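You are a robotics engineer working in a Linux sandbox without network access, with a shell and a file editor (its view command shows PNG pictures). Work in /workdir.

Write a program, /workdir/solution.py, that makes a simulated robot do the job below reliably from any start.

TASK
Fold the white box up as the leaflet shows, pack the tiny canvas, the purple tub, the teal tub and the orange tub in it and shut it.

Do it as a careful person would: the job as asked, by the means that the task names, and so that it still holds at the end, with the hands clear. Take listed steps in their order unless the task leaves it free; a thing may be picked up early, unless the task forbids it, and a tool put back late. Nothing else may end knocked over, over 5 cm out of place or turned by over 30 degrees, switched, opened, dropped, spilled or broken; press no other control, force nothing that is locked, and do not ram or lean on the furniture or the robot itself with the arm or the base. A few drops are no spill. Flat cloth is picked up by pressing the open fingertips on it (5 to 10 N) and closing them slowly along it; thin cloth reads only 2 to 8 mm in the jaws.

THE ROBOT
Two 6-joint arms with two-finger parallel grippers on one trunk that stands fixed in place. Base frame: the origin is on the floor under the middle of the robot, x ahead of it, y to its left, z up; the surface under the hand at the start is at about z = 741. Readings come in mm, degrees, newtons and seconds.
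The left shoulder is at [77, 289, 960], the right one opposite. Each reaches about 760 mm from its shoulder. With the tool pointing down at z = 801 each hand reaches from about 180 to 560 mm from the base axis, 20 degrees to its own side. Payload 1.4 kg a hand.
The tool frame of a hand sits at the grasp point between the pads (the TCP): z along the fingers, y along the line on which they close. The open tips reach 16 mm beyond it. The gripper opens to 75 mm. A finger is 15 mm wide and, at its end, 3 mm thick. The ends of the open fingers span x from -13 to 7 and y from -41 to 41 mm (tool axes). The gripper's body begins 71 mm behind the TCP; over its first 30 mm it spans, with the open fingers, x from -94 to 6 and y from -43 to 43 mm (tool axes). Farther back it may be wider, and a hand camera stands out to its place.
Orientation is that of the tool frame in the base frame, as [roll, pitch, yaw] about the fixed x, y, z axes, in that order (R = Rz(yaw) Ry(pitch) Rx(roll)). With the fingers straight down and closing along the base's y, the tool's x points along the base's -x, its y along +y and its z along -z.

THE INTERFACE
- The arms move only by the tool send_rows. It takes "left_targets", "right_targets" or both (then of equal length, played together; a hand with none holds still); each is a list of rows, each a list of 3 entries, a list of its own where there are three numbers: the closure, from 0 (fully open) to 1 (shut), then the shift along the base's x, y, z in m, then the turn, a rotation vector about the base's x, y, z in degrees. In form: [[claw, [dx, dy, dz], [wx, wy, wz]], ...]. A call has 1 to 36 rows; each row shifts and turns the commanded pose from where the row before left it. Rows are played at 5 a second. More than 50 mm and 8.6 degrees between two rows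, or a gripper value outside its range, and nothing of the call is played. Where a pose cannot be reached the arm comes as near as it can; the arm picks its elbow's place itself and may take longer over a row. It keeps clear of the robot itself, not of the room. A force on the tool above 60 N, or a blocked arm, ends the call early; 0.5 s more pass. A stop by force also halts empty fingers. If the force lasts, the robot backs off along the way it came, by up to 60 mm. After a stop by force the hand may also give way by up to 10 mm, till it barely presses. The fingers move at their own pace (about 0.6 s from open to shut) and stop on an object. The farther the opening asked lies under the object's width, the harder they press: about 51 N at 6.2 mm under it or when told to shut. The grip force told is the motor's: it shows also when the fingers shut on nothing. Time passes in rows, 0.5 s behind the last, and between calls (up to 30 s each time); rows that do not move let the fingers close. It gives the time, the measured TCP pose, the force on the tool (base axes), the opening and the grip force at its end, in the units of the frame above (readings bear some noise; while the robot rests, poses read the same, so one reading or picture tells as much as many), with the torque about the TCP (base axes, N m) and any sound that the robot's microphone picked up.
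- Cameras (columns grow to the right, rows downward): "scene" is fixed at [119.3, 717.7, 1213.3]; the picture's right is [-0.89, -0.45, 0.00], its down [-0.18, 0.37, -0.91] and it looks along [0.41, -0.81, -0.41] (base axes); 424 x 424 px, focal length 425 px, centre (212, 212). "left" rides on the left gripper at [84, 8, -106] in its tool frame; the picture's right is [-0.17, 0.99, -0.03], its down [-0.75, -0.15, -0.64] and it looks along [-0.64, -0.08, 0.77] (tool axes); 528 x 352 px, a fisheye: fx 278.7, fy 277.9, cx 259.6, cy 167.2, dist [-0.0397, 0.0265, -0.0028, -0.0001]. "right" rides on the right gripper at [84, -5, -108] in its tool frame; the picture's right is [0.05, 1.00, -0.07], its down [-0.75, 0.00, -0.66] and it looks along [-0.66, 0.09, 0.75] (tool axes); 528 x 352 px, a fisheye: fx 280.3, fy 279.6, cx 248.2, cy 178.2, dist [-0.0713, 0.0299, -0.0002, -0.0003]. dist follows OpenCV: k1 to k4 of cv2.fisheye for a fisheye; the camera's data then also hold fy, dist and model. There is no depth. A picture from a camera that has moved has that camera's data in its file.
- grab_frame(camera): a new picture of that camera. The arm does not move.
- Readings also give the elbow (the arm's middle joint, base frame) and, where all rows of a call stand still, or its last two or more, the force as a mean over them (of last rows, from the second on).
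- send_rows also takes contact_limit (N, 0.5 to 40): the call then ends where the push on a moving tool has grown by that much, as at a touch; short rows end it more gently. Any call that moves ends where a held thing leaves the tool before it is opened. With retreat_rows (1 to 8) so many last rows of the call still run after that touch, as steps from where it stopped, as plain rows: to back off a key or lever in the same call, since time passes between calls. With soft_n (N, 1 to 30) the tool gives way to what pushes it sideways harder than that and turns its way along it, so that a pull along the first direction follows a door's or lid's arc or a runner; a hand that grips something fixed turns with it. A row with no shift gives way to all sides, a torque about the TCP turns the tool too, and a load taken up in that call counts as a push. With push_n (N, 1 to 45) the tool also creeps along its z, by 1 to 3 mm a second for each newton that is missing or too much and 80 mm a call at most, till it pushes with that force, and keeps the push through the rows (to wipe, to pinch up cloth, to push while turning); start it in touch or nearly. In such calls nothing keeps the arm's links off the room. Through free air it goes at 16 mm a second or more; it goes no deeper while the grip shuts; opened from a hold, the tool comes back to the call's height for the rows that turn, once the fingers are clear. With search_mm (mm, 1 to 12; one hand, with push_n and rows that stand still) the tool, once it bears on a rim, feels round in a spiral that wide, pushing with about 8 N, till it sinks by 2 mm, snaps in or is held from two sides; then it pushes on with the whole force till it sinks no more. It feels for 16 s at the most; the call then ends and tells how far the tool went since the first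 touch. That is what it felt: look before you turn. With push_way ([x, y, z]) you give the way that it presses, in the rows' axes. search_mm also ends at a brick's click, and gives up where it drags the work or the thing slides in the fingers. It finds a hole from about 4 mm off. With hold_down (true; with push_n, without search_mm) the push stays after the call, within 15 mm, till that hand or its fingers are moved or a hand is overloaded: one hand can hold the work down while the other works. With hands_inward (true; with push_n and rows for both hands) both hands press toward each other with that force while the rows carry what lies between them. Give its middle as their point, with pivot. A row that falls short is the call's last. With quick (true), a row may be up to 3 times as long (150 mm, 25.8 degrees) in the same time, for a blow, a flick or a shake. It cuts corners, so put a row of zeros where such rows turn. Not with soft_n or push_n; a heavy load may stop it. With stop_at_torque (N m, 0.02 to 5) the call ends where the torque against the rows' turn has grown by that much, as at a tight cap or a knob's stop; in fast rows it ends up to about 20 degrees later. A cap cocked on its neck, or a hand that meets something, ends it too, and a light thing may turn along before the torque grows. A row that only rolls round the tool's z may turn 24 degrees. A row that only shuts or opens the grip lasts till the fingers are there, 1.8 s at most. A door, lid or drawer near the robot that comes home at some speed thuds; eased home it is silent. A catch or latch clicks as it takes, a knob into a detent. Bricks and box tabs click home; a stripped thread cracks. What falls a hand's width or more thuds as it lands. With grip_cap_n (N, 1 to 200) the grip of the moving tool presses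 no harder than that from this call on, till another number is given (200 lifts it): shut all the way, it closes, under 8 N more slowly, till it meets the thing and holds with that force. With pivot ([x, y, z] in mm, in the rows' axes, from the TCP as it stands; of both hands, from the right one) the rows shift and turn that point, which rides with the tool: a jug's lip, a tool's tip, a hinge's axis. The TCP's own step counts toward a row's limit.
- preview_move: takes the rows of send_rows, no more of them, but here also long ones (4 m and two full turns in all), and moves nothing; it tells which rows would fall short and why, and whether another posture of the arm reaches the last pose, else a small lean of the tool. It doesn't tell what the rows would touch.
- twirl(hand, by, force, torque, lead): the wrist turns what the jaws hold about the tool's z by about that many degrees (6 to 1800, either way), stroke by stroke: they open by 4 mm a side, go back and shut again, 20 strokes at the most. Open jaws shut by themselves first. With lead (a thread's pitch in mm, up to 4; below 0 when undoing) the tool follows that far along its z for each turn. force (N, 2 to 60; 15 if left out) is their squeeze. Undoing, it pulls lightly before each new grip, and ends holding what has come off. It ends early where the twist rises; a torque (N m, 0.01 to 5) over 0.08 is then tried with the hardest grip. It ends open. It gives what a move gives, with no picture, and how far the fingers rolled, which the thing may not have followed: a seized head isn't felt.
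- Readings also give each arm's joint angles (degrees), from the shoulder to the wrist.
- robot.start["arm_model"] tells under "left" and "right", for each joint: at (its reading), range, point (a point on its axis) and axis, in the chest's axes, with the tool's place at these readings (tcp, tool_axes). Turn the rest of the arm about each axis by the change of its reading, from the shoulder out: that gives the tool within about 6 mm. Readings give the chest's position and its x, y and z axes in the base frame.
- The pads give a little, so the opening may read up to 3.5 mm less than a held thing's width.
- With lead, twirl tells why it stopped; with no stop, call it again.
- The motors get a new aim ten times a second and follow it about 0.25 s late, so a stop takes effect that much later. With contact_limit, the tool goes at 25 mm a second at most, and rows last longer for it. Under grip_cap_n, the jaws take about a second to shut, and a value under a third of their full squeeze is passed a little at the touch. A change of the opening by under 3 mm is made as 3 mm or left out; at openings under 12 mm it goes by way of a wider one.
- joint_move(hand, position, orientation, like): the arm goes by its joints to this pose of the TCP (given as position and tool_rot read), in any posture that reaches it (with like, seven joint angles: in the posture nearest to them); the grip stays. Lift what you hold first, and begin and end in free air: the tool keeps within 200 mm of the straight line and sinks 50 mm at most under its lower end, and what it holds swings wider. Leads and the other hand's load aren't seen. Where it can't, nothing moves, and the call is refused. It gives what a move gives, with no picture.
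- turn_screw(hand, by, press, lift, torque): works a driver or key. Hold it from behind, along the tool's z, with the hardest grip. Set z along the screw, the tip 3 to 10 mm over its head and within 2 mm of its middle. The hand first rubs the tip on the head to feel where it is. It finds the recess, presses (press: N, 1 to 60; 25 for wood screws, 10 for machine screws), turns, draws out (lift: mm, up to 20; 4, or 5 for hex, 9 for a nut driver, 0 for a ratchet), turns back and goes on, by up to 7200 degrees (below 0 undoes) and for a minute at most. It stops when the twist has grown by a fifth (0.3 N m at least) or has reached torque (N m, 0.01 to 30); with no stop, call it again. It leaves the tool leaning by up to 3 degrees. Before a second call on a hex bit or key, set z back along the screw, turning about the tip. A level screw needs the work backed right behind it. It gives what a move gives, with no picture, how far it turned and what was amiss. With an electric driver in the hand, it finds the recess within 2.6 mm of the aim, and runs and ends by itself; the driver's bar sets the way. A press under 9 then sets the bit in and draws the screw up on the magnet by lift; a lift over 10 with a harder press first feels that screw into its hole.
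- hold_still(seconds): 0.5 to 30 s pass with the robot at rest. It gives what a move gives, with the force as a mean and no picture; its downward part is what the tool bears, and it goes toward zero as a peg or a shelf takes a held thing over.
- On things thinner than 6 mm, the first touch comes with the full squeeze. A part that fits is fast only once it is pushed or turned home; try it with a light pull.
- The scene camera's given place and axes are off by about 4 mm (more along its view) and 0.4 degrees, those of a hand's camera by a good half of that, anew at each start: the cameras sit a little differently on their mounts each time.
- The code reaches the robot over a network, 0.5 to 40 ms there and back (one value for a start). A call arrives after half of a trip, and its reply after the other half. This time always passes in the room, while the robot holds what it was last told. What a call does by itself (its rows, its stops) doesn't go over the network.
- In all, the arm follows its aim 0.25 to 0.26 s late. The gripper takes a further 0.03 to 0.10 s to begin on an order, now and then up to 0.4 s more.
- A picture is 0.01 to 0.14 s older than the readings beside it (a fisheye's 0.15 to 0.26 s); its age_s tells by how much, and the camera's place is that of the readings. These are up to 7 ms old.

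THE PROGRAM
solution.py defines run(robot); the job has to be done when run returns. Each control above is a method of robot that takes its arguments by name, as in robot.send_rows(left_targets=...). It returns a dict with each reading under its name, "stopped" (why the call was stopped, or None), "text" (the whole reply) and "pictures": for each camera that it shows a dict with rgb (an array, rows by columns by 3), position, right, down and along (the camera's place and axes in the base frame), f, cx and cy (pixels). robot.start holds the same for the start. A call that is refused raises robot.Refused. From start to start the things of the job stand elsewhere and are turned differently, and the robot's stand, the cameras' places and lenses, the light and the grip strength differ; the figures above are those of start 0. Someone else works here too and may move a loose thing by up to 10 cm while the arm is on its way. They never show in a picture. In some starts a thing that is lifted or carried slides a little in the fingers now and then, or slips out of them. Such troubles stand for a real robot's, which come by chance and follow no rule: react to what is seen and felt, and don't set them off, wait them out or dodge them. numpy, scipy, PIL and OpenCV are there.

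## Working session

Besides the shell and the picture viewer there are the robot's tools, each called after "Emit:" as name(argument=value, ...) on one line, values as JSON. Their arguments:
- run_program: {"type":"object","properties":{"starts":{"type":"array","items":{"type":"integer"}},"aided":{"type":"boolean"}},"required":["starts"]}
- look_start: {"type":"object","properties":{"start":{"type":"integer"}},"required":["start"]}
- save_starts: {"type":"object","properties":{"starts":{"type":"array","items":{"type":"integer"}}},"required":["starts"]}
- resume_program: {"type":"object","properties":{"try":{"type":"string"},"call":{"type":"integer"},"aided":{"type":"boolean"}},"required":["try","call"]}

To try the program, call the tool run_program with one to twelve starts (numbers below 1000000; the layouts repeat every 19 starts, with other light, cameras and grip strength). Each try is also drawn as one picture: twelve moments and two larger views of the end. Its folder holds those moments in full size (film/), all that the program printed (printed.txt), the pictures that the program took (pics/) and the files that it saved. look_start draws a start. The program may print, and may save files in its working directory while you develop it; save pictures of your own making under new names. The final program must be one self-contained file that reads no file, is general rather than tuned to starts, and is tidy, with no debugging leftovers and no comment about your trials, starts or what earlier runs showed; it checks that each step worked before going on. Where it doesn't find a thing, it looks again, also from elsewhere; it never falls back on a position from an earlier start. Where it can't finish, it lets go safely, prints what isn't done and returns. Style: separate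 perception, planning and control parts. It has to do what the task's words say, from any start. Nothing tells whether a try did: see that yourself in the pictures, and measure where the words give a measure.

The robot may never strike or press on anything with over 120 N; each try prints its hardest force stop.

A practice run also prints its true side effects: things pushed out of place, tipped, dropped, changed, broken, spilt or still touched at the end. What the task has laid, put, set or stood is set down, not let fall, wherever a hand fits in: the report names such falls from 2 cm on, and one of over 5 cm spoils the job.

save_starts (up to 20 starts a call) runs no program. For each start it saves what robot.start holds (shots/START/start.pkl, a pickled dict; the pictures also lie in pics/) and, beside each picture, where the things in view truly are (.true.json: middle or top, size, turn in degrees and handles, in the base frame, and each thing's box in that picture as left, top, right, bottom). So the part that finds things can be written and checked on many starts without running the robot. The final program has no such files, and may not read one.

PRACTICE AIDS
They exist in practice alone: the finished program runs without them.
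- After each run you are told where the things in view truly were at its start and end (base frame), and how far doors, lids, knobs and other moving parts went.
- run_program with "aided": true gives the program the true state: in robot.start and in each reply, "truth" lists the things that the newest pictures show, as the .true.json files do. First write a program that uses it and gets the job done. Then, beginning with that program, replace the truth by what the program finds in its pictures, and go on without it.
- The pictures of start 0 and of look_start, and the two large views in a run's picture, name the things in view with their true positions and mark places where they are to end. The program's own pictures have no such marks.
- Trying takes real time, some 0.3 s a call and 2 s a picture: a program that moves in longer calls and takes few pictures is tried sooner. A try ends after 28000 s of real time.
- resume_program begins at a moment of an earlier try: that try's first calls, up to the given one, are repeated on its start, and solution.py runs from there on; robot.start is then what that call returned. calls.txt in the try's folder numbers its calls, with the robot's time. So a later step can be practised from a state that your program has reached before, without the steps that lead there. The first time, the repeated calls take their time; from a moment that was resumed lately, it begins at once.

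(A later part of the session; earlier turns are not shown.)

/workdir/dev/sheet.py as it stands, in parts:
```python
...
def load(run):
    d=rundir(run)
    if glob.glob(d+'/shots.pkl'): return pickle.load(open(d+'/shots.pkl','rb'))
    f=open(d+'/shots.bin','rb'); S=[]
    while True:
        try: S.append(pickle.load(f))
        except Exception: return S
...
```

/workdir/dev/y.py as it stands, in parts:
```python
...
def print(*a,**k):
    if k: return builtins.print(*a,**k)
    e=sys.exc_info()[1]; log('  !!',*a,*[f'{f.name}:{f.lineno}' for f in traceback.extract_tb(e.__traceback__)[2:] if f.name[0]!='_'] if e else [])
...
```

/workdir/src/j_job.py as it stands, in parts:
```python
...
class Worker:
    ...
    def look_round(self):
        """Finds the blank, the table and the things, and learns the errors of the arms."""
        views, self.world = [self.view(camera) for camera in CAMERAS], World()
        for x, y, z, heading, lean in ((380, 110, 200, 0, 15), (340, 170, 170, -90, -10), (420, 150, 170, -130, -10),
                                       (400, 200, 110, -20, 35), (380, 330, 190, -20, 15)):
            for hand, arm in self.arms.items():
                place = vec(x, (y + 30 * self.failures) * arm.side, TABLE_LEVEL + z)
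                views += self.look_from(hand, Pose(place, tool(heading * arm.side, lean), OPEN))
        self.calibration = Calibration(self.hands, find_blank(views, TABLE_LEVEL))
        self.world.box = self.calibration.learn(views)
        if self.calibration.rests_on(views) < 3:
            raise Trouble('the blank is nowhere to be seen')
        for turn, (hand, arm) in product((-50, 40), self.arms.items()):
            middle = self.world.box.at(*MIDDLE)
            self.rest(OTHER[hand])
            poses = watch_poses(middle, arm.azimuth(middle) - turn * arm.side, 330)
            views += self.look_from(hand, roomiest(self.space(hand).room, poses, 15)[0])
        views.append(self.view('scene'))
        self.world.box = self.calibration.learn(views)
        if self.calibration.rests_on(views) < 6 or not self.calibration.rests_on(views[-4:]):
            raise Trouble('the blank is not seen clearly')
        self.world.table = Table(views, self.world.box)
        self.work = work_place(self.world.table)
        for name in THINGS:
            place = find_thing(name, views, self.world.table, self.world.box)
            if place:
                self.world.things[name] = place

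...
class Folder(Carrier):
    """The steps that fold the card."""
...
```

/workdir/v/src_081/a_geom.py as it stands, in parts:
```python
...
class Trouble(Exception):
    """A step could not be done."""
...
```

```bash
cd /workdir/dev; sed -i 's/(y + 30 \* self.failures)/(y + 20 * self.failures)/' ../src/j_job.py; ./py <<'E'
for s in (40,41,43,48,53,54,59): print(s,load(f'81:{s}')[0]['o']['left_position'],load(f'81:{s}')[0]['o']['t'])
E
cat > /tmp/inj.py <<'E'
TRUTH=False
_lf=Folder.lock_front
def _lf2(self):
    if not self.failures and round(self.robot.start['left_position'][1]) in INJ: raise Trouble('injected')
    _lf(self)
Folder.lock_front=_lf2
E
cat dr; timeout 550 ./dr 2>&1 | tail -14 | cut -c1-200
```

```text
40 [315.3, 299.3, 960.4] 0.0
41 [312.0, 118.2, 945.1] 0.0
43 [327.5, 222.0, 969.0] 0.0
48 [319.0, 101.9, 944.3] 0.0
53 [309.2, 125.5, 978.0] 0.0
54 [352.5, 181.6, 954.0] 0.0
59 [355.5, 238.0, 960.4] 0.0
#!/bin/bash
export OMP_NUM_THREADS=1; ./mk y.py; python3 dry3.py "[0,1,2,4,5,7]" > /tmp/a.txt 2>&1 & python3 dry3.py "[9,10,13,15,16,17]" > /tmp/b.txt 2>&1; wait; cat /tmp/a.txt /tmp/b.txt | sed 's/ off 0,0,-\?[0-9] e0,0//g' | sed -E 's/\| (purp|teal|tiny|oran|\*|@)[^|]*//g' | cut -c1-330
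0 | calls | 335 | work 380,65,741 box 419,14,741 | draw l fs 380,65 lean 20,20,20 room33 | END #335 t0 real 24
1 | calls | 331 | work 370,65,750 box 263,86,750 | draw l fs 370,65 lean 6,0,0 room35 | END #331 t0 real 29
2 | calls | 311 | work 375,65,749 box 409,265,749 | draw l fs 375,65 lean 0,0,0 room23 | END #311 t0 real 21
4 | calls | 334 | work 385,65,741 box 393,187,741 | draw l ns 385,65 lean 11,0,16 room35 | END #334 t0 real 21
5 | calls | 322 | work 390,65,733 box 395,99,733 | draw l fs 390,65 lean 0,0,0 room83 | END #322 t0 real 21
7 | calls | 334 | work 380,65,742 box 257,-149,742 | draw r fs 380,65 lean 24,20,20 room21 | END #334 t0 real 21
9 | calls | 334 | work 390,65,745 box 419,12,745 | draw r fs 390,65 lean 20,20,20 room47 | END #334 t0 real 24
10 | calls | 334 | work 385,65,733 box 406,57,733 | draw l fs 385,65 lean 0,0,0 room52 | END #334 t0 real 23
13 | calls | 339 | work 380,65,737 box 336,-132,737 | draw r fs 380,65 lean 20,20,20 room24 | END #339 t0 real 25
15 | calls | 346 | work 390,65,743 box 472,23,743 | draw l ns 390,65 lean 25,0,32 room13 | END #346 t0 real 21
16 | calls | 338 | work 370,65,743 box 272,103,743 | draw l fs 370,65 lean 7,0,0 room41 | END #338 t0 real 22
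17 | calls | 327 | work 380,65,737 box 394,122,737 | draw l fs 380,65 lean 0,0,0 room19 | END #327 t0 real 18
```

```bash
cd /workdir/dev; echo "INJ=(299,238,102)" >> /tmp/inj.py; ./mk y.py /tmp/inj.py; python3 -m py_compile ../solution.py; tail -8 ../solution.py
```

```text
def shows_shut(*a): return DRY or _ss(*a)
TRUTH=False
_lf=Folder.lock_front
def _lf2(self):
    if not self.failures and round(self.robot.start['left_position'][1]) in INJ: raise Trouble('injected')
    _lf(self)
Folder.lock_front=_lf2
INJ=(299,238,102)
```

Emit:
run_program(starts=[35,36,40,41,43,48,53,54,59], aided=true)

```text
start 35: the program ran to its end; ended at 1128 s after 677 calls; force stops 0; side effects: none; picture: runs/082_start35/film.png
truly, at the start (base frame, mm): white box middle [272.0, 103.0, 744.0], turned 180.0 degrees; tiny canvas middle [488.0, -49.0, 751.0], turned 84.0 degrees; white box inside top [272.0, 102.0, 745.0], turned 180.0 degrees; purple tub middle [498.0, 31.0, 758.0], turned -117.0 degrees; teal tub middle [476.0, 125.0, 758.0], turned -47.0 degrees; orange tub middle [506.0, -223.0, 758.0], turned 93.0 degrees; white box left lid wing middle [374.0, -109.0, 744.0], turned to 0.0 degrees (shut 90.0, open 0.0); white box lid flap middle [270.0, -203.0, 744.0], turned to 0.0 degrees (shut 90.0, open 0.0); white box lid middle [271.0, -105.0, 744.0], turned to 0.0 degrees (shut 90.0, open 0.0); white box front wall middle [273.0, 209.0, 744.0], turned to -0.0 degrees (shut 90.0, open 0.0); white box left side middle [384.0, 102.0, 744.0], turned to -0.0 degrees (shut 90.0, open 0.0); white box left front ear middle [385.0, 209.0, 744.0], turned to -0.0 degrees (shut 90.0, open 0.0); white box wall top middle [273.0, 237.0, 744.0], turned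 to -0.0 degrees (shut 90.0, open 0.0); white box left back ear middle [383.0, -3.0, 744.0], turned to 0.0 degrees (shut 90.0, open 0.0); white box inner wall middle [273.0, 265.0, 744.0], turned to -0.0 degrees (shut 90.0, open 0.0); white box back wall middle [272.0, -3.0, 744.0], turned to -0.0 degrees (shut 90.0, open 0.0)
truly, at the end (base frame, mm): white box wall top middle [374.0, 155.0, 796.0], turned to 84.6 degrees (shut 90.0, open 0.0); white box back wall middle [373.0, -3.0, 770.0], turned to 88.4 degrees (shut 90.0, open 0.0); white box front wall middle [374.0, 157.0, 770.0], turned to 89.5 degrees (shut 90.0, open 0.0); white box inner wall middle [374.0, 152.0, 771.0], turned to 94.5 degrees (shut 90.0, open 0.0); white box lid middle [374.0, 73.0, 794.0], turned to 93.2 degrees (shut 90.0, open 0.0); white box right side middle [288.0, 78.0, 770.0], turned to 89.7 degrees (shut 90.0, open 0.0); white box left side middle [460.0, 77.0, 770.0], turned to 89.4 degrees (shut 90.0, open 0.0); leaflet middle [674.0, -49.0, 876.0], turned -82.0 degrees
truly, parts that move: white box left lid wing turns from 90 (shut) to 0 (open) degrees: 0 at the start, 0 to 164 on the way, 92.8 at the end; white box lid flap turns from 90 (shut) to 0 (open) degrees: 0 at the start, 0 to 123.3 on the way, 86.8 at the end; white box lid turns from 90 (shut) to 0 (open) degrees: 0 at the start, -50.7 to 93.2 on the way, 93.2 at the end; white box front wall turns from 90 (shut) to 0 (open) degrees: -0 at the start, -0.1 to 90.5 on the way, 89.5 at the end; white box left side turns from 90 (shut) to 0 (open) degrees: -0 at the start, -0 to 153.2 on the way, 89.4 at the end; white box left front ear turns from 90 (shut) to 0 (open) degrees: -0 at the start, -28.2 to 149.8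 on the way, 89.6 at the end; white box wall top turns from 90 (shut) to 0 (open) degrees: -0 at the start, -0 to 89.6 on the way, 84.6 at the end; white box left back ear turns from 90 (shut) to 0 (open) degrees: 0 at the start, -28.9 to 151.5 on the way, 89.7 at the end

start 36: the program ran to its end; ended at 1094 s after 672 calls; force stops 0; side effects: none; picture: runs/082_start36/film.png
truly, at the start (base frame, mm): white box middle [394.0, 122.0, 738.0], turned -168.0 degrees; tiny canvas middle [579.0, -180.0, 745.0], turned -136.0 degrees; white box inside top [394.0, 121.0, 739.0], turned -168.0 degrees; purple tub middle [600.0, -79.0, 752.0], turned 132.0 degrees; teal tub middle [607.0, 5.0, 752.0], turned 87.0 degrees; orange tub middle [616.0, 168.0, 752.0], turned -83.0 degrees; white box right lid wing middle [338.0, -107.0, 738.0], turned to 0.0 degrees (shut 90.0, open 0.0); white box front wall middle [371.0, 225.0, 738.0], turned to -0.0 degrees (shut 90.0, open 0.0); white box wall top middle [365.0, 253.0, 738.0], turned to -0.0 degrees (shut 90.0, open 0.0); white box right front ear middle [262.0, 202.0, 738.0], turned to -0.0 degrees (shut 90.0, open 0.0); white box inner wall middle [359.0, 280.0, 738.0], turned to -0.0 degrees (shut 90.0, open 0.0); white box right side middle [284.0, 98.0, 738.0], turned to -0.0 degrees (shut 90.0, open 0.0); white box right back ear middle [307.0, -4.0, 738.0], turned to 0.0 degrees (shut 90.0, open 0.0); white box lid middle [437.0, -81.0, 738.0], turned to 0.0 degrees (shut 90.0, open 0.0); white box left front ear middle [480.0, 250.0, 738.0], turned to -0.0 degrees (shut 90.0, open 0.0); white box lid flap middle [458.0, -177.0, 738.0], turned to 0.0 degrees (shut 90.0, open 0.0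)
truly, at the end (base frame, mm): white box wall top middle [393.0, 153.0, 790.0], turned to 83.4 degrees (shut 90.0, open 0.0); white box back wall middle [393.0, -4.0, 764.0], turned to 90.2 degrees (shut 90.0, open 0.0); white box front wall middle [393.0, 155.0, 764.0], turned to 89.5 degrees (shut 90.0, open 0.0); white box inner wall middle [393.0, 150.0, 765.0], turned to 95.8 degrees (shut 90.0, open 0.0); white box lid middle [393.0, 72.0, 787.0], turned to 92.1 degrees (shut 90.0, open 0.0); white box left side middle [479.0, 75.0, 764.0], turned to 89.4 degrees (shut 90.0, open 0.0); white box right side middle [306.0, 75.0, 764.0], turned to 89.4 degrees (shut 90.0, open 0.0); leaflet middle [777.0, -110.0, 869.0], turned -89.0 degrees
truly, parts that move: white box right lid wing turns from 90 (shut) to 0 (open) degrees: 0 at the start, 0 to 165.6 on the way, 89.8 at the end; white box front wall turns from 90 (shut) to 0 (open) degrees: -0 at the start, -0.4 to 90.6 on the way, 89.5 at the end; white box wall top turns from 90 (shut) to 0 (open) degrees: -0 at the start, -0 to 87.9 on the way, 83.4 at the end; white box right front ear turns from 90 (shut) to 0 (open) degrees: -0 at the start, -32.6 to 157.8 on the way, 89.6 at the end; white box inner wall turns from 90 (shut) to 0 (open) degrees: -0 at the start, -0.1 to 129.5 on the way, 95.8 at the end; white box right side turns from 90 (shut) to 0 (open) degrees: -0 at the start, -0 to 154 on the way, 89.4 at the end; white box right back ear turns from 90 (shut) to 0 (open) degrees: 0 at the start, -33.3 to 164.4 on the way, 90.1 at the end; white box lid turns from 90 (shut) to 0 (open) degrees: 0 at the start, -51.4 to 92.1 on the way, 92.1 at the end

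start 40: the program ran to its end; ended at 966 s after 515 calls; force stops 0; side effects: none; picture: runs/082_start40/film.png
truly, at the start (base frame, mm): white box middle [409.0, 265.0, 750.0], turned -171.0 degrees; tiny canvas middle [602.0, -67.0, 758.0], turned -103.0 degrees; white box inside top [409.0, 264.0, 751.0], turned -171.0 degrees; purple tub middle [611.0, 159.0, 765.0], turned -58.0 degrees; teal tub middle [610.0, 218.0, 765.0], turned -6.0 degrees; orange tub middle [647.0, 41.0, 765.0], turned 143.0 degrees; white box right side middle [298.0, 248.0, 750.0], turned to -0.0 degrees (shut 90.0, open 0.0); white box right front ear middle [282.0, 354.0, 750.0], turned to -0.0 degrees (shut 90.0, open 0.0); white box front wall middle [393.0, 370.0, 750.0], turned to -0.0 degrees (shut 90.0, open 0.0); white box wall top middle [388.0, 398.0, 750.0], turned to -0.0 degrees (shut 90.0, open 0.0); white box inner wall middle [384.0, 425.0, 750.0], turned to -0.0 degrees (shut 90.0, open 0.0); white box right back ear middle [314.0, 144.0, 750.0], turned to 0.0 degrees (shut 90.0, open 0.0); white box back wall middle [424.0, 160.0, 750.0], turned to -0.0 degrees (shut 90.0, open 0.0); white box left side middle [519.0, 282.0, 750.0], turned to -0.0 degrees (shut 90.0, open 0.0); white box left front ear middle [503.0, 387.0, 750.0], turned to -0.0 degrees (shut 90.0, open 0.0); white box left back ear middle [535.0, 178.0, 750.0], turned to 0.0 degrees (shut 90.0, open 0.0)
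truly, at the end (base frame, mm): white box middle [377.0, 33.0, 750.0], turned -179.0 degrees; tiny canvas middle [602.0, -67.0, 758.0], turned -103.0 degrees; white box inside top [377.0, 31.0, 751.0], turned -179.0 degrees; purple tub middle [611.0, 159.0, 765.0], turned -58.0 degrees; teal tub middle [610.0, 218.0, 765.0], turned -6.0 degrees; orange tub middle [622.0, -169.0, 765.0], turned 126.0 degrees; white box right back ear middle [319.0, -46.0, 777.0], turned to 89.3 degrees (shut 90.0, open 0.0); white box inner wall middle [376.0, 139.0, 816.0], turned to 66.6 degrees (shut 90.0, open 0.0); white box back wall middle [379.0, -73.0, 751.0], turned to 0.0 degrees (shut 90.0, open 0.0); white box left back ear middle [438.0, -48.0, 777.0], turned to 81.5 degrees (shut 90.0, open 0.0); white box right front ear middle [319.0, 110.0, 777.0], turned to 87.7 degrees (shut 90.0, open 0.0); white box wall top middle [376.0, 148.0, 791.0], turned to 0.3 degrees (shut 90.0, open 0.0); white box right side middle [291.0, 31.0, 777.0], turned to 89.0 degrees (shut 90.0, open 0.0); white box front wall middle [376.0, 129.0, 770.0], turned to 48.6 degrees (shut 90.0, open 0.0); white box left side middle [464.0, 34.0, 777.0], turned to 87.5 degrees (shut 90.0, open 0.0); white box left front ear middle [434.0, 113.0, 777.0], turned to 85.6 degrees (shut 90.0, open 0.0)
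truly, parts that move: white box right side turns from 90 (shut) to 0 (open) degrees: -0 at the start, -0 to 154.4 on the way, 89 at the end; white box right front ear turns from 90 (shut) to 0 (open) degrees: -0 at the start, -34.3 to 158.2 on the way, 87.7 at the end; white box front wall turns from 90 (shut) to 0 (open) degrees: -0 at the start, -0.8 to 90.5 on the way, 48.6 at the end; white box wall top turns from 90 (shut) to 0 (open) degrees: -0 at the start, -7.6 to 16 on the way, 0.3 at the end; white box inner wall turns from 90 (shut) to 0 (open) degrees: -0 at the start, -0.1 to 127.3 on the way, 66.6 at the end; white box right back ear turns from 90 (shut) to 0 (open) degrees: 0 at the start, -34.9 to 164.1 on the way, 89.3 at the end; white box back wall turns from 90 (shut) to 0 (open) degrees: -0 at the start, -1.4 to 0.7 on the way, 0 at the end; white box left side turns from 90 (shut) to 0 (open) degrees: -0 at the start, -0 to 155 on the way, 87.5 at the end

start 41: the program ran to its end; ended at 504 s after 221 calls; force stops 0; side effects: none; picture: runs/082_start41/film.png
truly, at the start (base frame, mm): white box middle [322.0, -57.0, 735.0], turned -162.0 degrees; tiny canvas middle [544.0, -168.0, 742.0], turned 15.0 degrees; white box inside top [322.0, -58.0, 736.0], turned -162.0 degrees; purple tub middle [587.0, 81.0, 750.0], turned -107.0 degrees; teal tub middle [559.0, 154.0, 750.0], turned 160.0 degrees; orange tub middle [515.0, -113.0, 750.0], turned 165.0 degrees; white box inner wall middle [272.0, 98.0, 735.0], turned to -0.0 degrees (shut 90.0, open 0.0); white box wall top middle [281.0, 71.0, 735.0], turned to -0.0 degrees (shut 90.0, open 0.0); white box front wall middle [290.0, 44.0, 735.0], turned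 to -0.0 degrees (shut 90.0, open 0.0); white box left front ear middle [396.0, 79.0, 735.0], turned to -0.0 degrees (shut 90.0, open 0.0); white box right front ear middle [183.0, 11.0, 735.0], turned to -0.0 degrees (shut 90.0, open 0.0); white box left side middle [429.0, -22.0, 735.0], turned to -0.0 degrees (shut 90.0, open 0.0); white box right side middle [215.0, -91.0, 735.0], turned to -0.0 degrees (shut 90.0, open 0.0); white box right lid wing middle [288.0, -289.0, 735.0], turned to 0.0 degrees (shut 90.0, open 0.0); white box back wall middle [354.0, -157.0, 735.0], turned to -0.0 degrees (shut 90.0, open 0.0); white box lid flap middle [415.0, -348.0, 735.0], turned to 0.0 degrees (shut 90.0, open 0.0)
truly, at the end (base frame, mm): white box middle [282.0, -75.0, 735.0], turned -157.0 degrees; tiny canvas middle [531.0, -402.0, 742.0], turned -12.0 degrees; white box inside top [282.0, -76.0, 736.0], turned -157.0 degrees; purple tub middle [587.0, 81.0, 750.0], turned -107.0 degrees; teal tub middle [558.0, 222.0, 750.0], turned -178.0 degrees; orange tub middle [555.0, -303.0, 750.0], turned -23.0 degrees; white box lid middle [364.0, -266.0, 735.0], turned to 0.0 degrees (shut 90.0, open 0.0); white box left lid wing middle [460.0, -228.0, 735.0], turned to 0.3 degrees (shut 90.0, open 0.0); white box back wall middle [324.0, -172.0, 735.0], turned to -0.0 degrees (shut 90.0, open 0.0); white box lid flap middle [403.0, -356.0, 735.0], turned to 0.0 degrees (shut 90.0, open 0.0); white box left back ear middle [424.0, -128.0, 744.0], turned to 0.0 degrees (shut 90.0, open 0.0); white box right lid wing middle [271.0, -310.0, 735.0], turned to 0.0 degrees (shut 90.0, open 0.0); white box right back ear middle [221.0, -216.0, 735.0], turned to 0.0 degrees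 (shut 90.0, open 0.0); white box left front ear middle [341.0, 66.0, 745.0], turned to 0.2 degrees (shut 90.0, open 0.0); white box left side middle [383.0, -31.0, 745.0], turned to 22.0 degrees (shut 90.0, open 0.0); white box right side middle [179.0, -119.0, 735.0], turned to -0.0 degrees (shut 90.0, open 0.0)
truly, parts that move: white box inner wall turns from 90 (shut) to 0 (open) degrees: -0 at the start, -0 to -0 on the way, -0 at the end; white box wall top turns from 90 (shut) to 0 (open) degrees: -0 at the start, -0 to -0 on the way, -0 at the end; white box front wall turns from 90 (shut) to 0 (open) degrees: -0 at the start, -0 to 0.1 on the way, 0 at the end; white box left front ear turns from 90 (shut) to 0 (open) degrees: -0 at the start, -0 to 0.2 on the way, 0.2 at the end; white box right front ear turns from 90 (shut) to 0 (open) degrees: -0 at the start, -0 to 0.1 on the way, 0 at the end; white box left side turns from 90 (shut) to 0 (open) degrees: -0 at the start, -0 to 29.9 on the way, 22 at the end; white box right side turns from 90 (shut) to 0 (open) degrees: -0 at the start, -0 to -0 on the way, -0 at the end; white box right lid wing turns from 90 (shut) to 0 (open) degrees: 0 at the start, 0 to 0 on the way, 0 at the end

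start 43: the program ran to its end; ended at 1115 s after 686 calls; force stops 0; side effects: none; picture: runs/082_start43/film.png
truly, at the start (base frame, mm): white box middle [395.0, 99.0, 734.0], turned -165.0 degrees; tiny canvas middle [591.0, -111.0, 743.0], turned -126.0 degrees; white box inside top [395.0, 97.0, 735.0], turned -165.0 degrees; purple tub middle [626.0, 175.0, 749.0], turned 56.0 degrees; teal tub middle [604.0, 59.0, 749.0], turned 13.0 degrees; orange tub middle [513.0, 269.0, 749.0], turned -127.0 degrees; white box wall top middle [360.0, 228.0, 734.0], turned to -0.0 degrees (shut 90.0, open 0.0); white box inner wall middle [353.0, 255.0, 734.0], turned to -0.0 degrees (shut 90.0, open 0.0); white box front wall middle [368.0, 201.0, 734.0], turned to -0.0 degrees (shut 90.0, open 0.0); white box right lid wing middle [350.0, -132.0, 734.0], turned to 0.0 degrees (shut 90.0, open 0.0); white box right back ear middle [314.0, -32.0, 734.0], turned to 0.0 degrees (shut 90.0, open 0.0); white box right front ear middle [259.0, 173.0, 734.0], turned to -0.0 degrees (shut 90.0, open 0.0); white box lid middle [448.0, -102.0, 734.0], turned to -0.0 degrees (shut 90.0, open 0.0); white box back wall middle [422.0, -3.0, 734.0], turned to -0.0 degrees (shut 90.0, open 0.0); white box left front ear middle [475.0, 230.0, 734.0], turned to -0.0 degrees (shut 90.0, open 0.0); white box right side middle [286.0, 70.0, 734.0], turned to -0.0 degrees (shut 90.0, open 0.0)
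truly, at the end (base frame, mm): white box wall top middle [387.0, 166.0, 786.0], turned to 84.3 degrees (shut 90.0, open 0.0); white box back wall middle [394.0, 9.0, 760.0], turned to 89.6 degrees (shut 90.0, open 0.0); white box front wall middle [387.0, 168.0, 760.0], turned to 89.5 degrees (shut 90.0, open 0.0); white box inner wall middle [387.0, 163.0, 761.0], turned to 94.8 degrees (shut 90.0, open 0.0); white box lid middle [391.0, 85.0, 783.0], turned to 92.6 degrees (shut 90.0, open 0.0); white box right lid wing middle [308.0, 84.0, 762.0], turned to 88.1 degrees (shut 90.0, open 0.0); white box right side middle [304.0, 85.0, 760.0], turned to 89.4 degrees (shut 90.0, open 0.0); white box left side middle [477.0, 93.0, 760.0], turned to 89.4 degrees (shut 90.0, open 0.0); leaflet middle [801.0, -84.0, 865.0], turned -87.0 degrees
truly, parts that move: white box wall top turns from 90 (shut) to 0 (open) degrees: -0 at the start, -0.5 to 89.4 on the way, 84.3 at the end; white box inner wall turns from 90 (shut) to 0 (open) degrees: -0 at the start, -0 to 131.7 on the way, 94.8 at the end; white box front wall turns from 90 (shut) to 0 (open) degrees: -0 at the start, -0.1 to 90.5 on the way, 89.5 at the end; white box right lid wing turns from 90 (shut) to 0 (open) degrees: 0 at the start, 0 to 153 on the way, 88.1 at the end; white box right back ear turns from 90 (shut) to 0 (open) degrees: 0 at the start, -34.8 to 164.1 on the way, 89.6 at the end; white box right front ear turns from 90 (shut) to 0 (open) degrees: -0 at the start, -34.2 to 158.3 on the way, 89.6 at the end; white box lid turns from 90 (shut) to 0 (open) degrees: -0 at the start, -50.3 to 92.6 on the way, 92.6 at the end; white box back wall turns from 90 (shut) to 0 (open) degrees: -0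 at the start, -3.2 to 90.6 on the way, 89.6 at the end

start 48: the program ran to its end; ended at 1088 s after 589 calls; force stops 5, the hardest at 64 N; side effects: none; picture: runs/082_start48/film.png
truly, at the start (base frame, mm): white box middle [406.0, 57.0, 734.0], turned 169.0 degrees; tiny canvas middle [622.0, -292.0, 742.0], turned -85.0 degrees; white box inside top [406.0, 56.0, 735.0], turned 169.0 degrees; purple tub middle [734.0, 182.0, 747.0], turned 44.0 degrees; teal tub middle [651.0, -168.0, 747.0], turned -59.0 degrees; orange tub middle [608.0, -65.0, 747.0], turned 19.0 degrees; white box right side middle [297.0, 79.0, 734.0], turned to -0.0 degrees (shut 90.0, open 0.0); white box lid flap middle [347.0, -243.0, 734.0], turned to 0.0 degrees (shut 90.0, open 0.0); white box lid middle [366.0, -147.0, 734.0], turned to 0.0 degrees (shut 90.0, open 0.0); white box right front ear middle [318.0, 183.0, 734.0], turned to -0.0 degrees (shut 90.0, open 0.0); white box left lid wing middle [466.0, -170.0, 734.0], turned to 0.0 degrees (shut 90.0, open 0.0); white box front wall middle [427.0, 161.0, 734.0], turned to -0.0 degrees (shut 90.0, open 0.0); white box right back ear middle [276.0, -24.0, 734.0], turned to 0.0 degrees (shut 90.0, open 0.0); white box wall top middle [433.0, 189.0, 734.0], turned to -0.0 degrees (shut 90.0, open 0.0); white box right lid wing middle [264.0, -130.0, 734.0], turned to 0.0 degrees (shut 90.0, open 0.0); white box inner wall middle [438.0, 216.0, 734.0], turned to -0.0 degrees (shut 90.0, open 0.0)
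truly, at the end (base frame, mm): white box middle [390.0, 62.0, 734.0], turned 176.0 degrees; tiny canvas middle [581.0, -293.0, 742.0], turned -14.0 degrees; white box inside top [390.0, 61.0, 735.0], turned 176.0 degrees; purple tub middle [615.0, 187.0, 747.0], turned 42.0 degrees; teal tub middle [611.0, -185.0, 747.0], turned -60.0 degrees; orange tub middle [584.0, -101.0, 747.0], turned 16.0 degrees; white box right back ear middle [321.0, -11.0, 765.0], turned to 89.6 degrees (shut 90.0, open 0.0); white box inner wall middle [397.0, 177.0, 804.0], turned to 39.5 degrees (shut 90.0, open 0.0); white box back wall middle [383.0, -43.0, 734.0], turned to -0.0 degrees (shut 90.0, open 0.0); white box left back ear middle [445.0, -25.0, 761.0], turned to 77.8 degrees (shut 90.0, open 0.0); white box wall top middle [397.0, 176.0, 776.0], turned to 1.8 degrees (shut 90.0, open 0.0); white box right front ear middle [332.0, 145.0, 766.0], turned to 86.7 degrees (shut 90.0, open 0.0); white box right side middle [298.0, 68.0, 759.0], turned to 77.4 degrees (shut 90.0, open 0.0); white box front wall middle [396.0, 158.0, 754.0], turned to 50.5 degrees (shut 90.0, open 0.0); white box left side middle [477.0, 57.0, 760.0], turned to 86.8 degrees (shut 90.0, open 0.0); white box left front ear middle [453.0, 138.0, 761.0], turned to 85.3 degrees (shut 90.0, open 0.0)
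truly, parts that move: white box right side turns from 90 (shut) to 0 (open) degrees: -0 at the start, -0 to 153.5 on the way, 77.4 at the end; white box lid flap turns from 90 (shut) to 0 (open) degrees: 0 at the start, 0 to 0.1 on the way, 0 at the end; white box lid turns from 90 (shut) to 0 (open) degrees: 0 at the start, -0.1 to 1.1 on the way, 0 at the end; white box right front ear turns from 90 (shut) to 0 (open) degrees: -0 at the start, -30.3 to 157.4 on the way, 86.7 at the end; white box left lid wing turns from 90 (shut) to 0 (open) degrees: 0 at the start, 0 to 1.4 on the way, 1.2 at the end; white box front wall turns from 90 (shut) to 0 (open) degrees: -0 at the start, -0.1 to 90.5 on the way, 50.5 at the end; white box right back ear turns from 90 (shut) to 0 (open) degrees: 0 at the start, -31 to 164.6 on the way, 89.6 at the end; white box wall top turns from 90 (shut) to 0 (open) degrees: -0 at the start, -0 to 16 on the way, 1.8 at the end

start 53: the program ran to its end; ended at 1269 s after 780 calls; force stops 0; side effects: none; picture: runs/082_start53/film.png
truly, at the start (base frame, mm): white box middle [472.0, 23.0, 744.0], turned 175.0 degrees; tiny canvas middle [656.0, 30.0, 752.0], turned -28.0 degrees; white box inside top [472.0, 22.0, 745.0], turned 175.0 degrees; purple tub middle [658.0, -52.0, 758.0], turned 112.0 degrees; teal tub middle [659.0, -138.0, 758.0], turned -110.0 degrees; orange tub middle [662.0, 207.0, 758.0], turned -11.0 degrees; white box right front ear middle [370.0, 138.0, 744.0], turned to -0.0 degrees (shut 90.0, open 0.0); white box right side middle [360.0, 32.0, 744.0], turned to -0.0 degrees (shut 90.0, open 0.0); white box right back ear middle [352.0, -73.0, 744.0], turned to 0.0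 degrees (shut 90.0, open 0.0); white box front wall middle [481.0, 128.0, 744.0], turned to -0.0 degrees (shut 90.0, open 0.0); white box wall top middle [483.0, 156.0, 744.0], turned to -0.0 degrees (shut 90.0, open 0.0); white box right lid wing middle [352.0, -179.0, 744.0], turned to 0.0 degrees (shut 90.0, open 0.0); white box inner wall middle [486.0, 184.0, 744.0], turned to -0.0 degrees (shut 90.0, open 0.0); white box back wall middle [463.0, -83.0, 744.0], turned to -0.0 degrees (shut 90.0, open 0.0); white box lid middle [455.0, -184.0, 744.0], turned to 0.0 degrees (shut 90.0, open 0.0); white box left front ear middle [592.0, 120.0, 744.0], turned to -0.0 degrees (shut 90.0, open 0.0)
truly, at the end (base frame, mm): white box wall top middle [386.0, 142.0, 796.0], turned to 83.6 degrees (shut 90.0, open 0.0); white box back wall middle [385.0, -16.0, 770.0], turned to 89.4 degrees (shut 90.0, open 0.0); white box front wall middle [386.0, 144.0, 770.0], turned to 89.5 degrees (shut 90.0, open 0.0); white box inner wall middle [386.0, 139.0, 771.0], turned to 95.6 degrees (shut 90.0, open 0.0); white box lid middle [385.0, 60.0, 794.0], turned to 92.5 degrees (shut 90.0, open 0.0); white box right lid wing middle [302.0, 63.0, 773.0], turned to 88.0 degrees (shut 90.0, open 0.0); white box right side middle [299.0, 65.0, 770.0], turned to 89.4 degrees (shut 90.0, open 0.0); white box left side middle [472.0, 64.0, 770.0], turned to 89.4 degrees (shut 90.0, open 0.0); leaflet middle [828.0, -74.0, 876.0], turned -101.0 degrees
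truly, parts that move: white box right front ear turns from 90 (shut) to 0 (open) degrees: -0 at the start, -26.3 to 157.3 on the way, 89.6 at the end; white box right side turns from 90 (shut) to 0 (open) degrees: -0 at the start, -0 to 151.7 on the way, 89.4 at the end; white box right back ear turns from 90 (shut) to 0 (open) degrees: 0 at the start, -26.8 to 164.7 on the way, 89.7 at the end; white box front wall turns from 90 (shut) to 0 (open) degrees: -0 at the start, -0.3 to 90.5 on the way, 89.5 at the end; white box wall top turns from 90 (shut) to 0 (open) degrees: -0 at the start, -0.2 to 88.8 on the way, 83.6 at the end; white box right lid wing turns from 90 (shut) to 0 (open) degrees: 0 at the start, 0 to 156 on the way, 88 at the end; white box inner wall turns from 90 (shut) to 0 (open) degrees: -0 at the start, -0 to 133 on the way, 95.6 at the end; white box back wall turns from 90 (shut) to 0 (open) degrees: -0 at the start, -3.9 to 90.5 on the way, 89.4 at the end

start 54: the program ran to its end; ended at 1125 s after 615 calls; force stops 0; side effects: none; picture: runs/082_start54/film.png
truly, at the start (base frame, mm): white box middle [272.0, 103.0, 744.0], turned 180.0 degrees; tiny canvas middle [488.0, -49.0, 751.0], turned 84.0 degrees; white box inside top [272.0, 102.0, 745.0], turned 180.0 degrees; purple tub middle [498.0, 31.0, 758.0], turned -117.0 degrees; teal tub middle [476.0, 125.0, 758.0], turned -47.0 degrees; orange tub middle [506.0, -223.0, 758.0], turned 93.0 degrees; white box left front ear middle [385.0, 209.0, 744.0], turned to -0.0 degrees (shut 90.0, open 0.0); white box front wall middle [273.0, 209.0, 744.0], turned to -0.0 degrees (shut 90.0, open 0.0); white box left side middle [384.0, 102.0, 744.0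], turned to -0.0 degrees (shut 90.0, open 0.0); white box wall top middle [273.0, 237.0, 744.0], turned to -0.0 degrees (shut 90.0, open 0.0); white box inner wall middle [273.0, 265.0, 744.0], turned to -0.0 degrees (shut 90.0, open 0.0); white box lid middle [271.0, -105.0, 744.0], turned to 0.0 degrees (shut 90.0, open 0.0); white box left back ear middle [383.0, -3.0, 744.0], turned to 0.0 degrees (shut 90.0, open 0.0); white box right front ear middle [161.0, 210.0, 744.0], turned to -0.0 degrees (shut 90.0, open 0.0); white box right lid wing middle [168.0, -108.0, 744.0], turned to 0.0 degrees (shut 90.0, open 0.0); white box back wall middle [272.0, -3.0, 744.0], turned to -0.0 degrees (shut 90.0, open 0.0)
truly, at the end (base frame, mm): white box middle [387.0, 68.0, 744.0], turned 176.0 degrees; tiny canvas middle [442.0, -391.0, 751.0], turned -13.0 degrees; white box inside top [387.0, 67.0, 745.0], turned 176.0 degrees; purple tub middle [555.0, 235.0, 758.0], turned 43.0 degrees; teal tub middle [586.0, -356.0, 758.0], turned -100.0 degrees; orange tub middle [524.0, -294.0, 758.0], turned 114.0 degrees; white box right back ear middle [323.0, -5.0, 770.0], turned to 89.7 degrees (shut 90.0, open 0.0); white box left back ear middle [440.0, -15.0, 770.0], turned to 85.3 degrees (shut 90.0, open 0.0); white box back wall middle [380.0, -37.0, 745.0], turned to 1.7 degrees (shut 90.0, open 0.0); white box inner wall middle [395.0, 170.0, 811.0], turned to 52.5 degrees (shut 90.0, open 0.0); white box right side middle [301.0, 74.0, 770.0], turned to 89.4 degrees (shut 90.0, open 0.0); white box left side middle [473.0, 62.0, 770.0], turned to 89.4 degrees (shut 90.0, open 0.0); white box wall top middle [396.0, 181.0, 787.0], turned to 15.4 degrees (shut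 90.0, open 0.0); white box right front ear middle [336.0, 151.0, 770.0], turned to 87.5 degrees (shut 90.0, open 0.0); white box front wall middle [394.0, 164.0, 764.0], turned to 50.6 degrees (shut 90.0, open 0.0); white box left front ear middle [450.0, 142.0, 770.0], turned to 87.4 degrees (shut 90.0, open 0.0)
truly, parts that move: white box left front ear turns from 90 (shut) to 0 (open) degrees: -0 at the start, -30.9 to 152.4 on the way, 87.4 at the end; white box front wall turns from 90 (shut) to 0 (open) degrees: -0 at the start, -0.1 to 90.5 on the way, 50.6 at the end; white box left side turns from 90 (shut) to 0 (open) degrees: -0 at the start, -0 to 153.7 on the way, 89.4 at the end; white box wall top turns from 90 (shut) to 0 (open) degrees: -0 at the start, -0 to 99.7 on the way, 15.4 at the end; white box inner wall turns from 90 (shut) to 0 (open) degrees: -0 at the start, -0.1 to 108.9 on the way, 52.5 at the end; white box lid turns from 90 (shut) to 0 (open) degrees: 0 at the start, -1.2 to 1.3 on the way, -1.2 at the end; white box left back ear turns from 90 (shut) to 0 (open) degrees: 0 at the start, -31.6 to 153.3 on the way, 85.3 at the end; white box right front ear turns from 90 (shut) to 0 (open) degrees: -0 at the start, -33.5 to 157.7 on the way, 87.5 at the end

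start 59: the program ran to its end; ended at 960 s after 504 calls; force stops 0; side effects: kit box inner is still touched; picture: runs/082_start59/film.png
truly, at the start (base frame, mm): white box middle [409.0, 265.0, 750.0], turned -171.0 degrees; tiny canvas middle [602.0, -67.0, 758.0], turned -103.0 degrees; white box inside top [409.0, 264.0, 751.0], turned -171.0 degrees; purple tub middle [611.0, 159.0, 765.0], turned -58.0 degrees; teal tub middle [610.0, 218.0, 765.0], turned -6.0 degrees; orange tub middle [647.0, 41.0, 765.0], turned 143.0 degrees; white box right side middle [298.0, 248.0, 750.0], turned to -0.0 degrees (shut 90.0, open 0.0); white box right back ear middle [314.0, 144.0, 750.0], turned to 0.0 degrees (shut 90.0, open 0.0); white box back wall middle [424.0, 160.0, 750.0], turned to -0.0 degrees (shut 90.0, open 0.0); white box front wall middle [393.0, 369.0, 750.0], turned to -0.0 degrees (shut 90.0, open 0.0); white box right front ear middle [282.0, 353.0, 750.0], turned to -0.0 degrees (shut 90.0, open 0.0); white box wall top middle [389.0, 397.0, 750.0], turned to -0.0 degrees (shut 90.0, open 0.0); white box left side middle [519.0, 282.0, 750.0], turned to -0.0 degrees (shut 90.0, open 0.0); white box inner wall middle [384.0, 425.0, 750.0], turned to -0.0 degrees (shut 90.0, open 0.0); white box left back ear middle [535.0, 178.0, 750.0], turned to 0.0 degrees (shut 90.0, open 0.0); white box lid middle [440.0, 59.0, 750.0], turned to 0.0 degrees (shut 90.0, open 0.0)
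truly, at the end (base frame, mm): white box middle [380.0, 62.0, 750.0], turned -179.0 degrees; tiny canvas middle [602.0, -67.0, 758.0], turned -103.0 degrees; white box inside top [380.0, 60.0, 751.0], turned -179.0 degrees; purple tub middle [611.0, 159.0, 765.0], turned -58.0 degrees; teal tub middle [610.0, 218.0, 765.0], turned -6.0 degrees; orange tub middle [627.0, -164.0, 765.0], turned 127.0 degrees; white box right back ear middle [322.0, -17.0, 777.0], turned to 89.5 degrees (shut 90.0, open 0.0); white box back wall middle [381.0, -44.0, 750.0], turned to -0.0 degrees (shut 90.0, open 0.0); white box inner wall middle [379.0, 161.0, 821.0], turned to 60.6 degrees (shut 90.0, open 0.0); white box left back ear middle [441.0, -22.0, 777.0], turned to 75.2 degrees (shut 90.0, open 0.0); white box right front ear middle [322.0, 139.0, 777.0], turned to 87.6 degrees (shut 90.0, open 0.0); white box wall top middle [378.0, 171.0, 796.0], turned to -0.1 degrees (shut 90.0, open 0.0); white box front wall middle [379.0, 156.0, 772.0], turned to 56.7 degrees (shut 90.0, open 0.0); white box right side middle [293.0, 60.0, 777.0], turned to 88.8 degrees (shut 90.0, open 0.0); white box left side middle [467.0, 63.0, 777.0], turned to 88.3 degrees (shut 90.0, open 0.0); white box left front ear middle [436.0, 141.0, 777.0], turned to 87.1 degrees (shut 90.0, open 0.0)
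truly, parts that move: white box right side turns from 90 (shut) to 0 (open) degrees: -0 at the start, -0 to 154.7 on the way, 88.8 at the end; white box right back ear turns from 90 (shut) to 0 (open) degrees: 0 at the start, -36.1 to 163.5 on the way, 89.5 at the end; white box back wall turns from 90 (shut) to 0 (open) degrees: -0 at the start, -1.5 to 0.7 on the way, -0 at the end; white box front wall turns from 90 (shut) to 0 (open) degrees: -0 at the start, -0.5 to 90.7 on the way, 56.7 at the end; white box right front ear turns from 90 (shut) to 0 (open) degrees: -0 at the start, -35.4 to 157.8 on the way, 87.6 at the end; white box wall top turns from 90 (shut) to 0 (open) degrees: -0 at the start, -3.3 to 15.5 on the way, -0.1 at the end; white box left side turns from 90 (shut) to 0 (open) degrees: -0 at the start, -0 to 154.4 on the way, 88.3 at the end; white box inner wall turns from 90 (shut) to 0 (open) degrees: -0 at the start, -0.1 to 126.1 on the way, 60.6 at the end
```

```bash
cd /workdir/dev; cat > G <<'E'
#!/bin/bash
# G RUN START STEP: one step's log, shortened
./L $1 $2 | grep -E "^$3 " | sed -E 's/ e-?[0-3],-?[0-3]( |$)/\1/g; s/ +/ /g; s/#[0-9]+ \[.stopped in /&/; s/\(the readings are from after the stop\)//g; s/; the commanded pose is now the measured one//g; s/!! [a-z ]+: a move ended early[^|]* ([a-z_]+:[0-9]+) move:[^|]*/!!\1 /g; s/the force on the tool passed its limit at //g; s/SEARCHBOX/SB/g; s/!! [a-z ]+: /!!/g; s/stopped in //g' | cut -c1-${W:-1100}
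E
chmod +x G; for s in 54 40; do ./G 82 $s fold_front; done; ./G 82 41 fold_first_side;  ./tr 82 54 0 999 | grep -E "push_along l|lock_front l" | sed -n 10,36p | awk '{print $1,$4,$5,$6,$7,$8,$9}' | tr '\n' ';'
```

```text
fold_front #372 t640 | s109 363,66/-1 | * top l -35 0 28 | s112 363,66/-1 | !!the tabs of the front wall did not click home | SB | s115 364,62/-0 inner=95(+17) | s118 364,62/-0 inner=95(+20) | * top l -35 0 28 | s121 364,62/-0 inner=95(+19) | !!the tabs of the front wall did not click home | SB | s124 367,60/-1 inner=86(+31) | s127 367,60/-1 inner=86(+31) | * top l -35 0 28 | s130 367,60/-1 inner=86(+31) | !!the tabs of the front wall did not click home | SB | s133 376,61/-1 | s136 376,61/-1 | * top l -35 0 28 | s139 376,61/-2 | !!the tabs of the front wall did not click home | SB | s142 384,61/-2 inner=81(+106) | s145 384,61/-2 inner=81(+107) | draw l fs 370,65 lean 0,0,0 room81 | s148 370,67/-0 front=50(-7) inner=81(+107) fs=90 | s151 371,67/-0 inner=81(+107) ffe=88(-6) | * top l -35 0 28 | s154 370,67/-0 inner=81(+107) | !!the tabs of the front wall did not click home | SB | s157 380,70/-1 inner=80(+109) | s160 380,70/-1 inner=80(+109) | * top l -35 0 28 | s163 380,70/-1 inner=80(+109) | !!the tabs of the front wall did not click home
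fold_front #310 t549 | s104 369,62/-6 | * top l -35 0 28 | s107 369,62/-5 | !!injected | SB | s110 367,59/-5 inner=72(+115) nfe=88(-7) | s113 367,59/-5 inner=72(+115) fbe=88(-6) nfe=88(-6) | * top l -35 0 28 | s116 367,59/-6 inner=72(+115) | #360 ['left hand out of reach, approached as far as the arm can: row 16 (row 16: the arm would meet the other arm; short by 5.0 mm and 0.0 degrees)'] | !!roll_front:1972 | SB | s119 363,38/-5 inner=69(+117) ffe=84(-8) | s122 363,38/-5 inner=69(+117) ffe=84(-9) nfe=88(-6) | draw l fs 370,65 lean 0,0,0 room82 | s125 369,62/0 inner=69(+117) fs=89 ffe=87(-11) nfe=88(-6) | s128 369,62/0 inner=69(+117) ffe=87(-10) nfe=88(-6) | * top l -35 0 28 | s131 369,62/0 inner=69(+117) ffe=87(-8) | #406 ['left hand out of reach, approached as far as the arm can: row 17 (row 17: the arm would meet the other arm; short by 6.0 mm and 0.0 degrees)'] | !!roll_front:1972 | SB | s134 366,43/0 e-4,3 inner=67(+120) ffe=87(-26) | s137 366,43/0 inner=67(+120) ffe=86(-26) | * top l -35 0 28 | s140 366,42/0 inner=67(+119) ffe=86(-26) | #433 ['left hand out of reach, approached
fold_first_side #84 t171 | * fs r 0 0 48 | s27 329,-56/18 | !!the edge of the far side could not be caught crease:1826 catch:1806 | SB | s30 304,-68/22 | * fs l -45 0 48 | s33 304,-68/22 | s36 304,-68/22 fs=8 | s39 299,-71/23 fs=30 
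#398 -51,48,51 -51,101,51 g50.0/50 f0 F0,-1,3 ;#399 -51,50,46 -51,98,45 g45.2/45 f0 F0,0,3 ;#400 -51,52,39 -51,91,39 g36.2/36 f0 F0,-1,3 ;#401 -52,53,33 -52,83,32 g26.4/26 f0 F0,0,2 ;#402 -51,62,32 -51,77,32 g12.8/13 f5 F-1,-1,4 ;#403 -51,62,32 -51,77,32 g12.8/0 f5 F0,-1,4 ;#404 -51,62,32 -51,77,32 g12.8/0 f5 F-1,-1,3 ;#405 -51,62,33 -51,77,32 g12.4/0 f9 F3,-2,5 ;#406 -51,62,33 -51,77,32 g12.4/0 f10 F3,-2,5 ;#407 -51,62,32 -51,77,32 g12.4/0 f14 F0,-1,4 ;#408 -51,62,33 -51,77,32 g12.4/0 f7 F2,-2,4 ;#409 -51,51,32 -51,94,31 g39.6/40 f0 F0,0,2 ;#436 -58,41,41 -59,95,38 g51.4/13 f47 F0,-1,8 ;#437 -58,40,40 -59,96,37 g52.4/0 f10 F1,-2,7 ;#438 -58,40,40 -59,96,37 g52.4/0 f10 F2,-2,7 ;#439 -58,40,40 -59,96,37 g52.4/0 f10 F2,-2,7 ;#440 -58,40,40 -59,96,37 g52.4/0 f11 F1,-2,7 ;#441 -59,40,40 -60,95,37 g52.2/0 f14 F1,-1,8 ;#442 -58,40,39 -59,96,36 g52.8/0 f7 F3,-3,6 ;#443 -58,41,38 -59,96,36 g51.4/40 f43 F0,-2,7 ;#470 -59,48,34 -59,103,34 g52.0/13 f49 F-5,1,2 ;#471 -59,47,34 -59,103,34 g52.6/0 f8 F-4,0,1 ;#472 -59,47,34 -59,103,34 g52.6/0 f8 F-3,0,2 ;#473 -59,47,34 -59,103,34 g52.6/0 f9 F-3,0,2 ;#474 -59,47,34 -59,103,34 g52.6/0 f9 F-3,0,2 ;#475 -59,48,34 -59,103,34 g52.4/0 f14 F-4,0,2 ;#476 -59,47,34 -59,103,34 g52.8/0 f7 F-4,0,1 ;
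```

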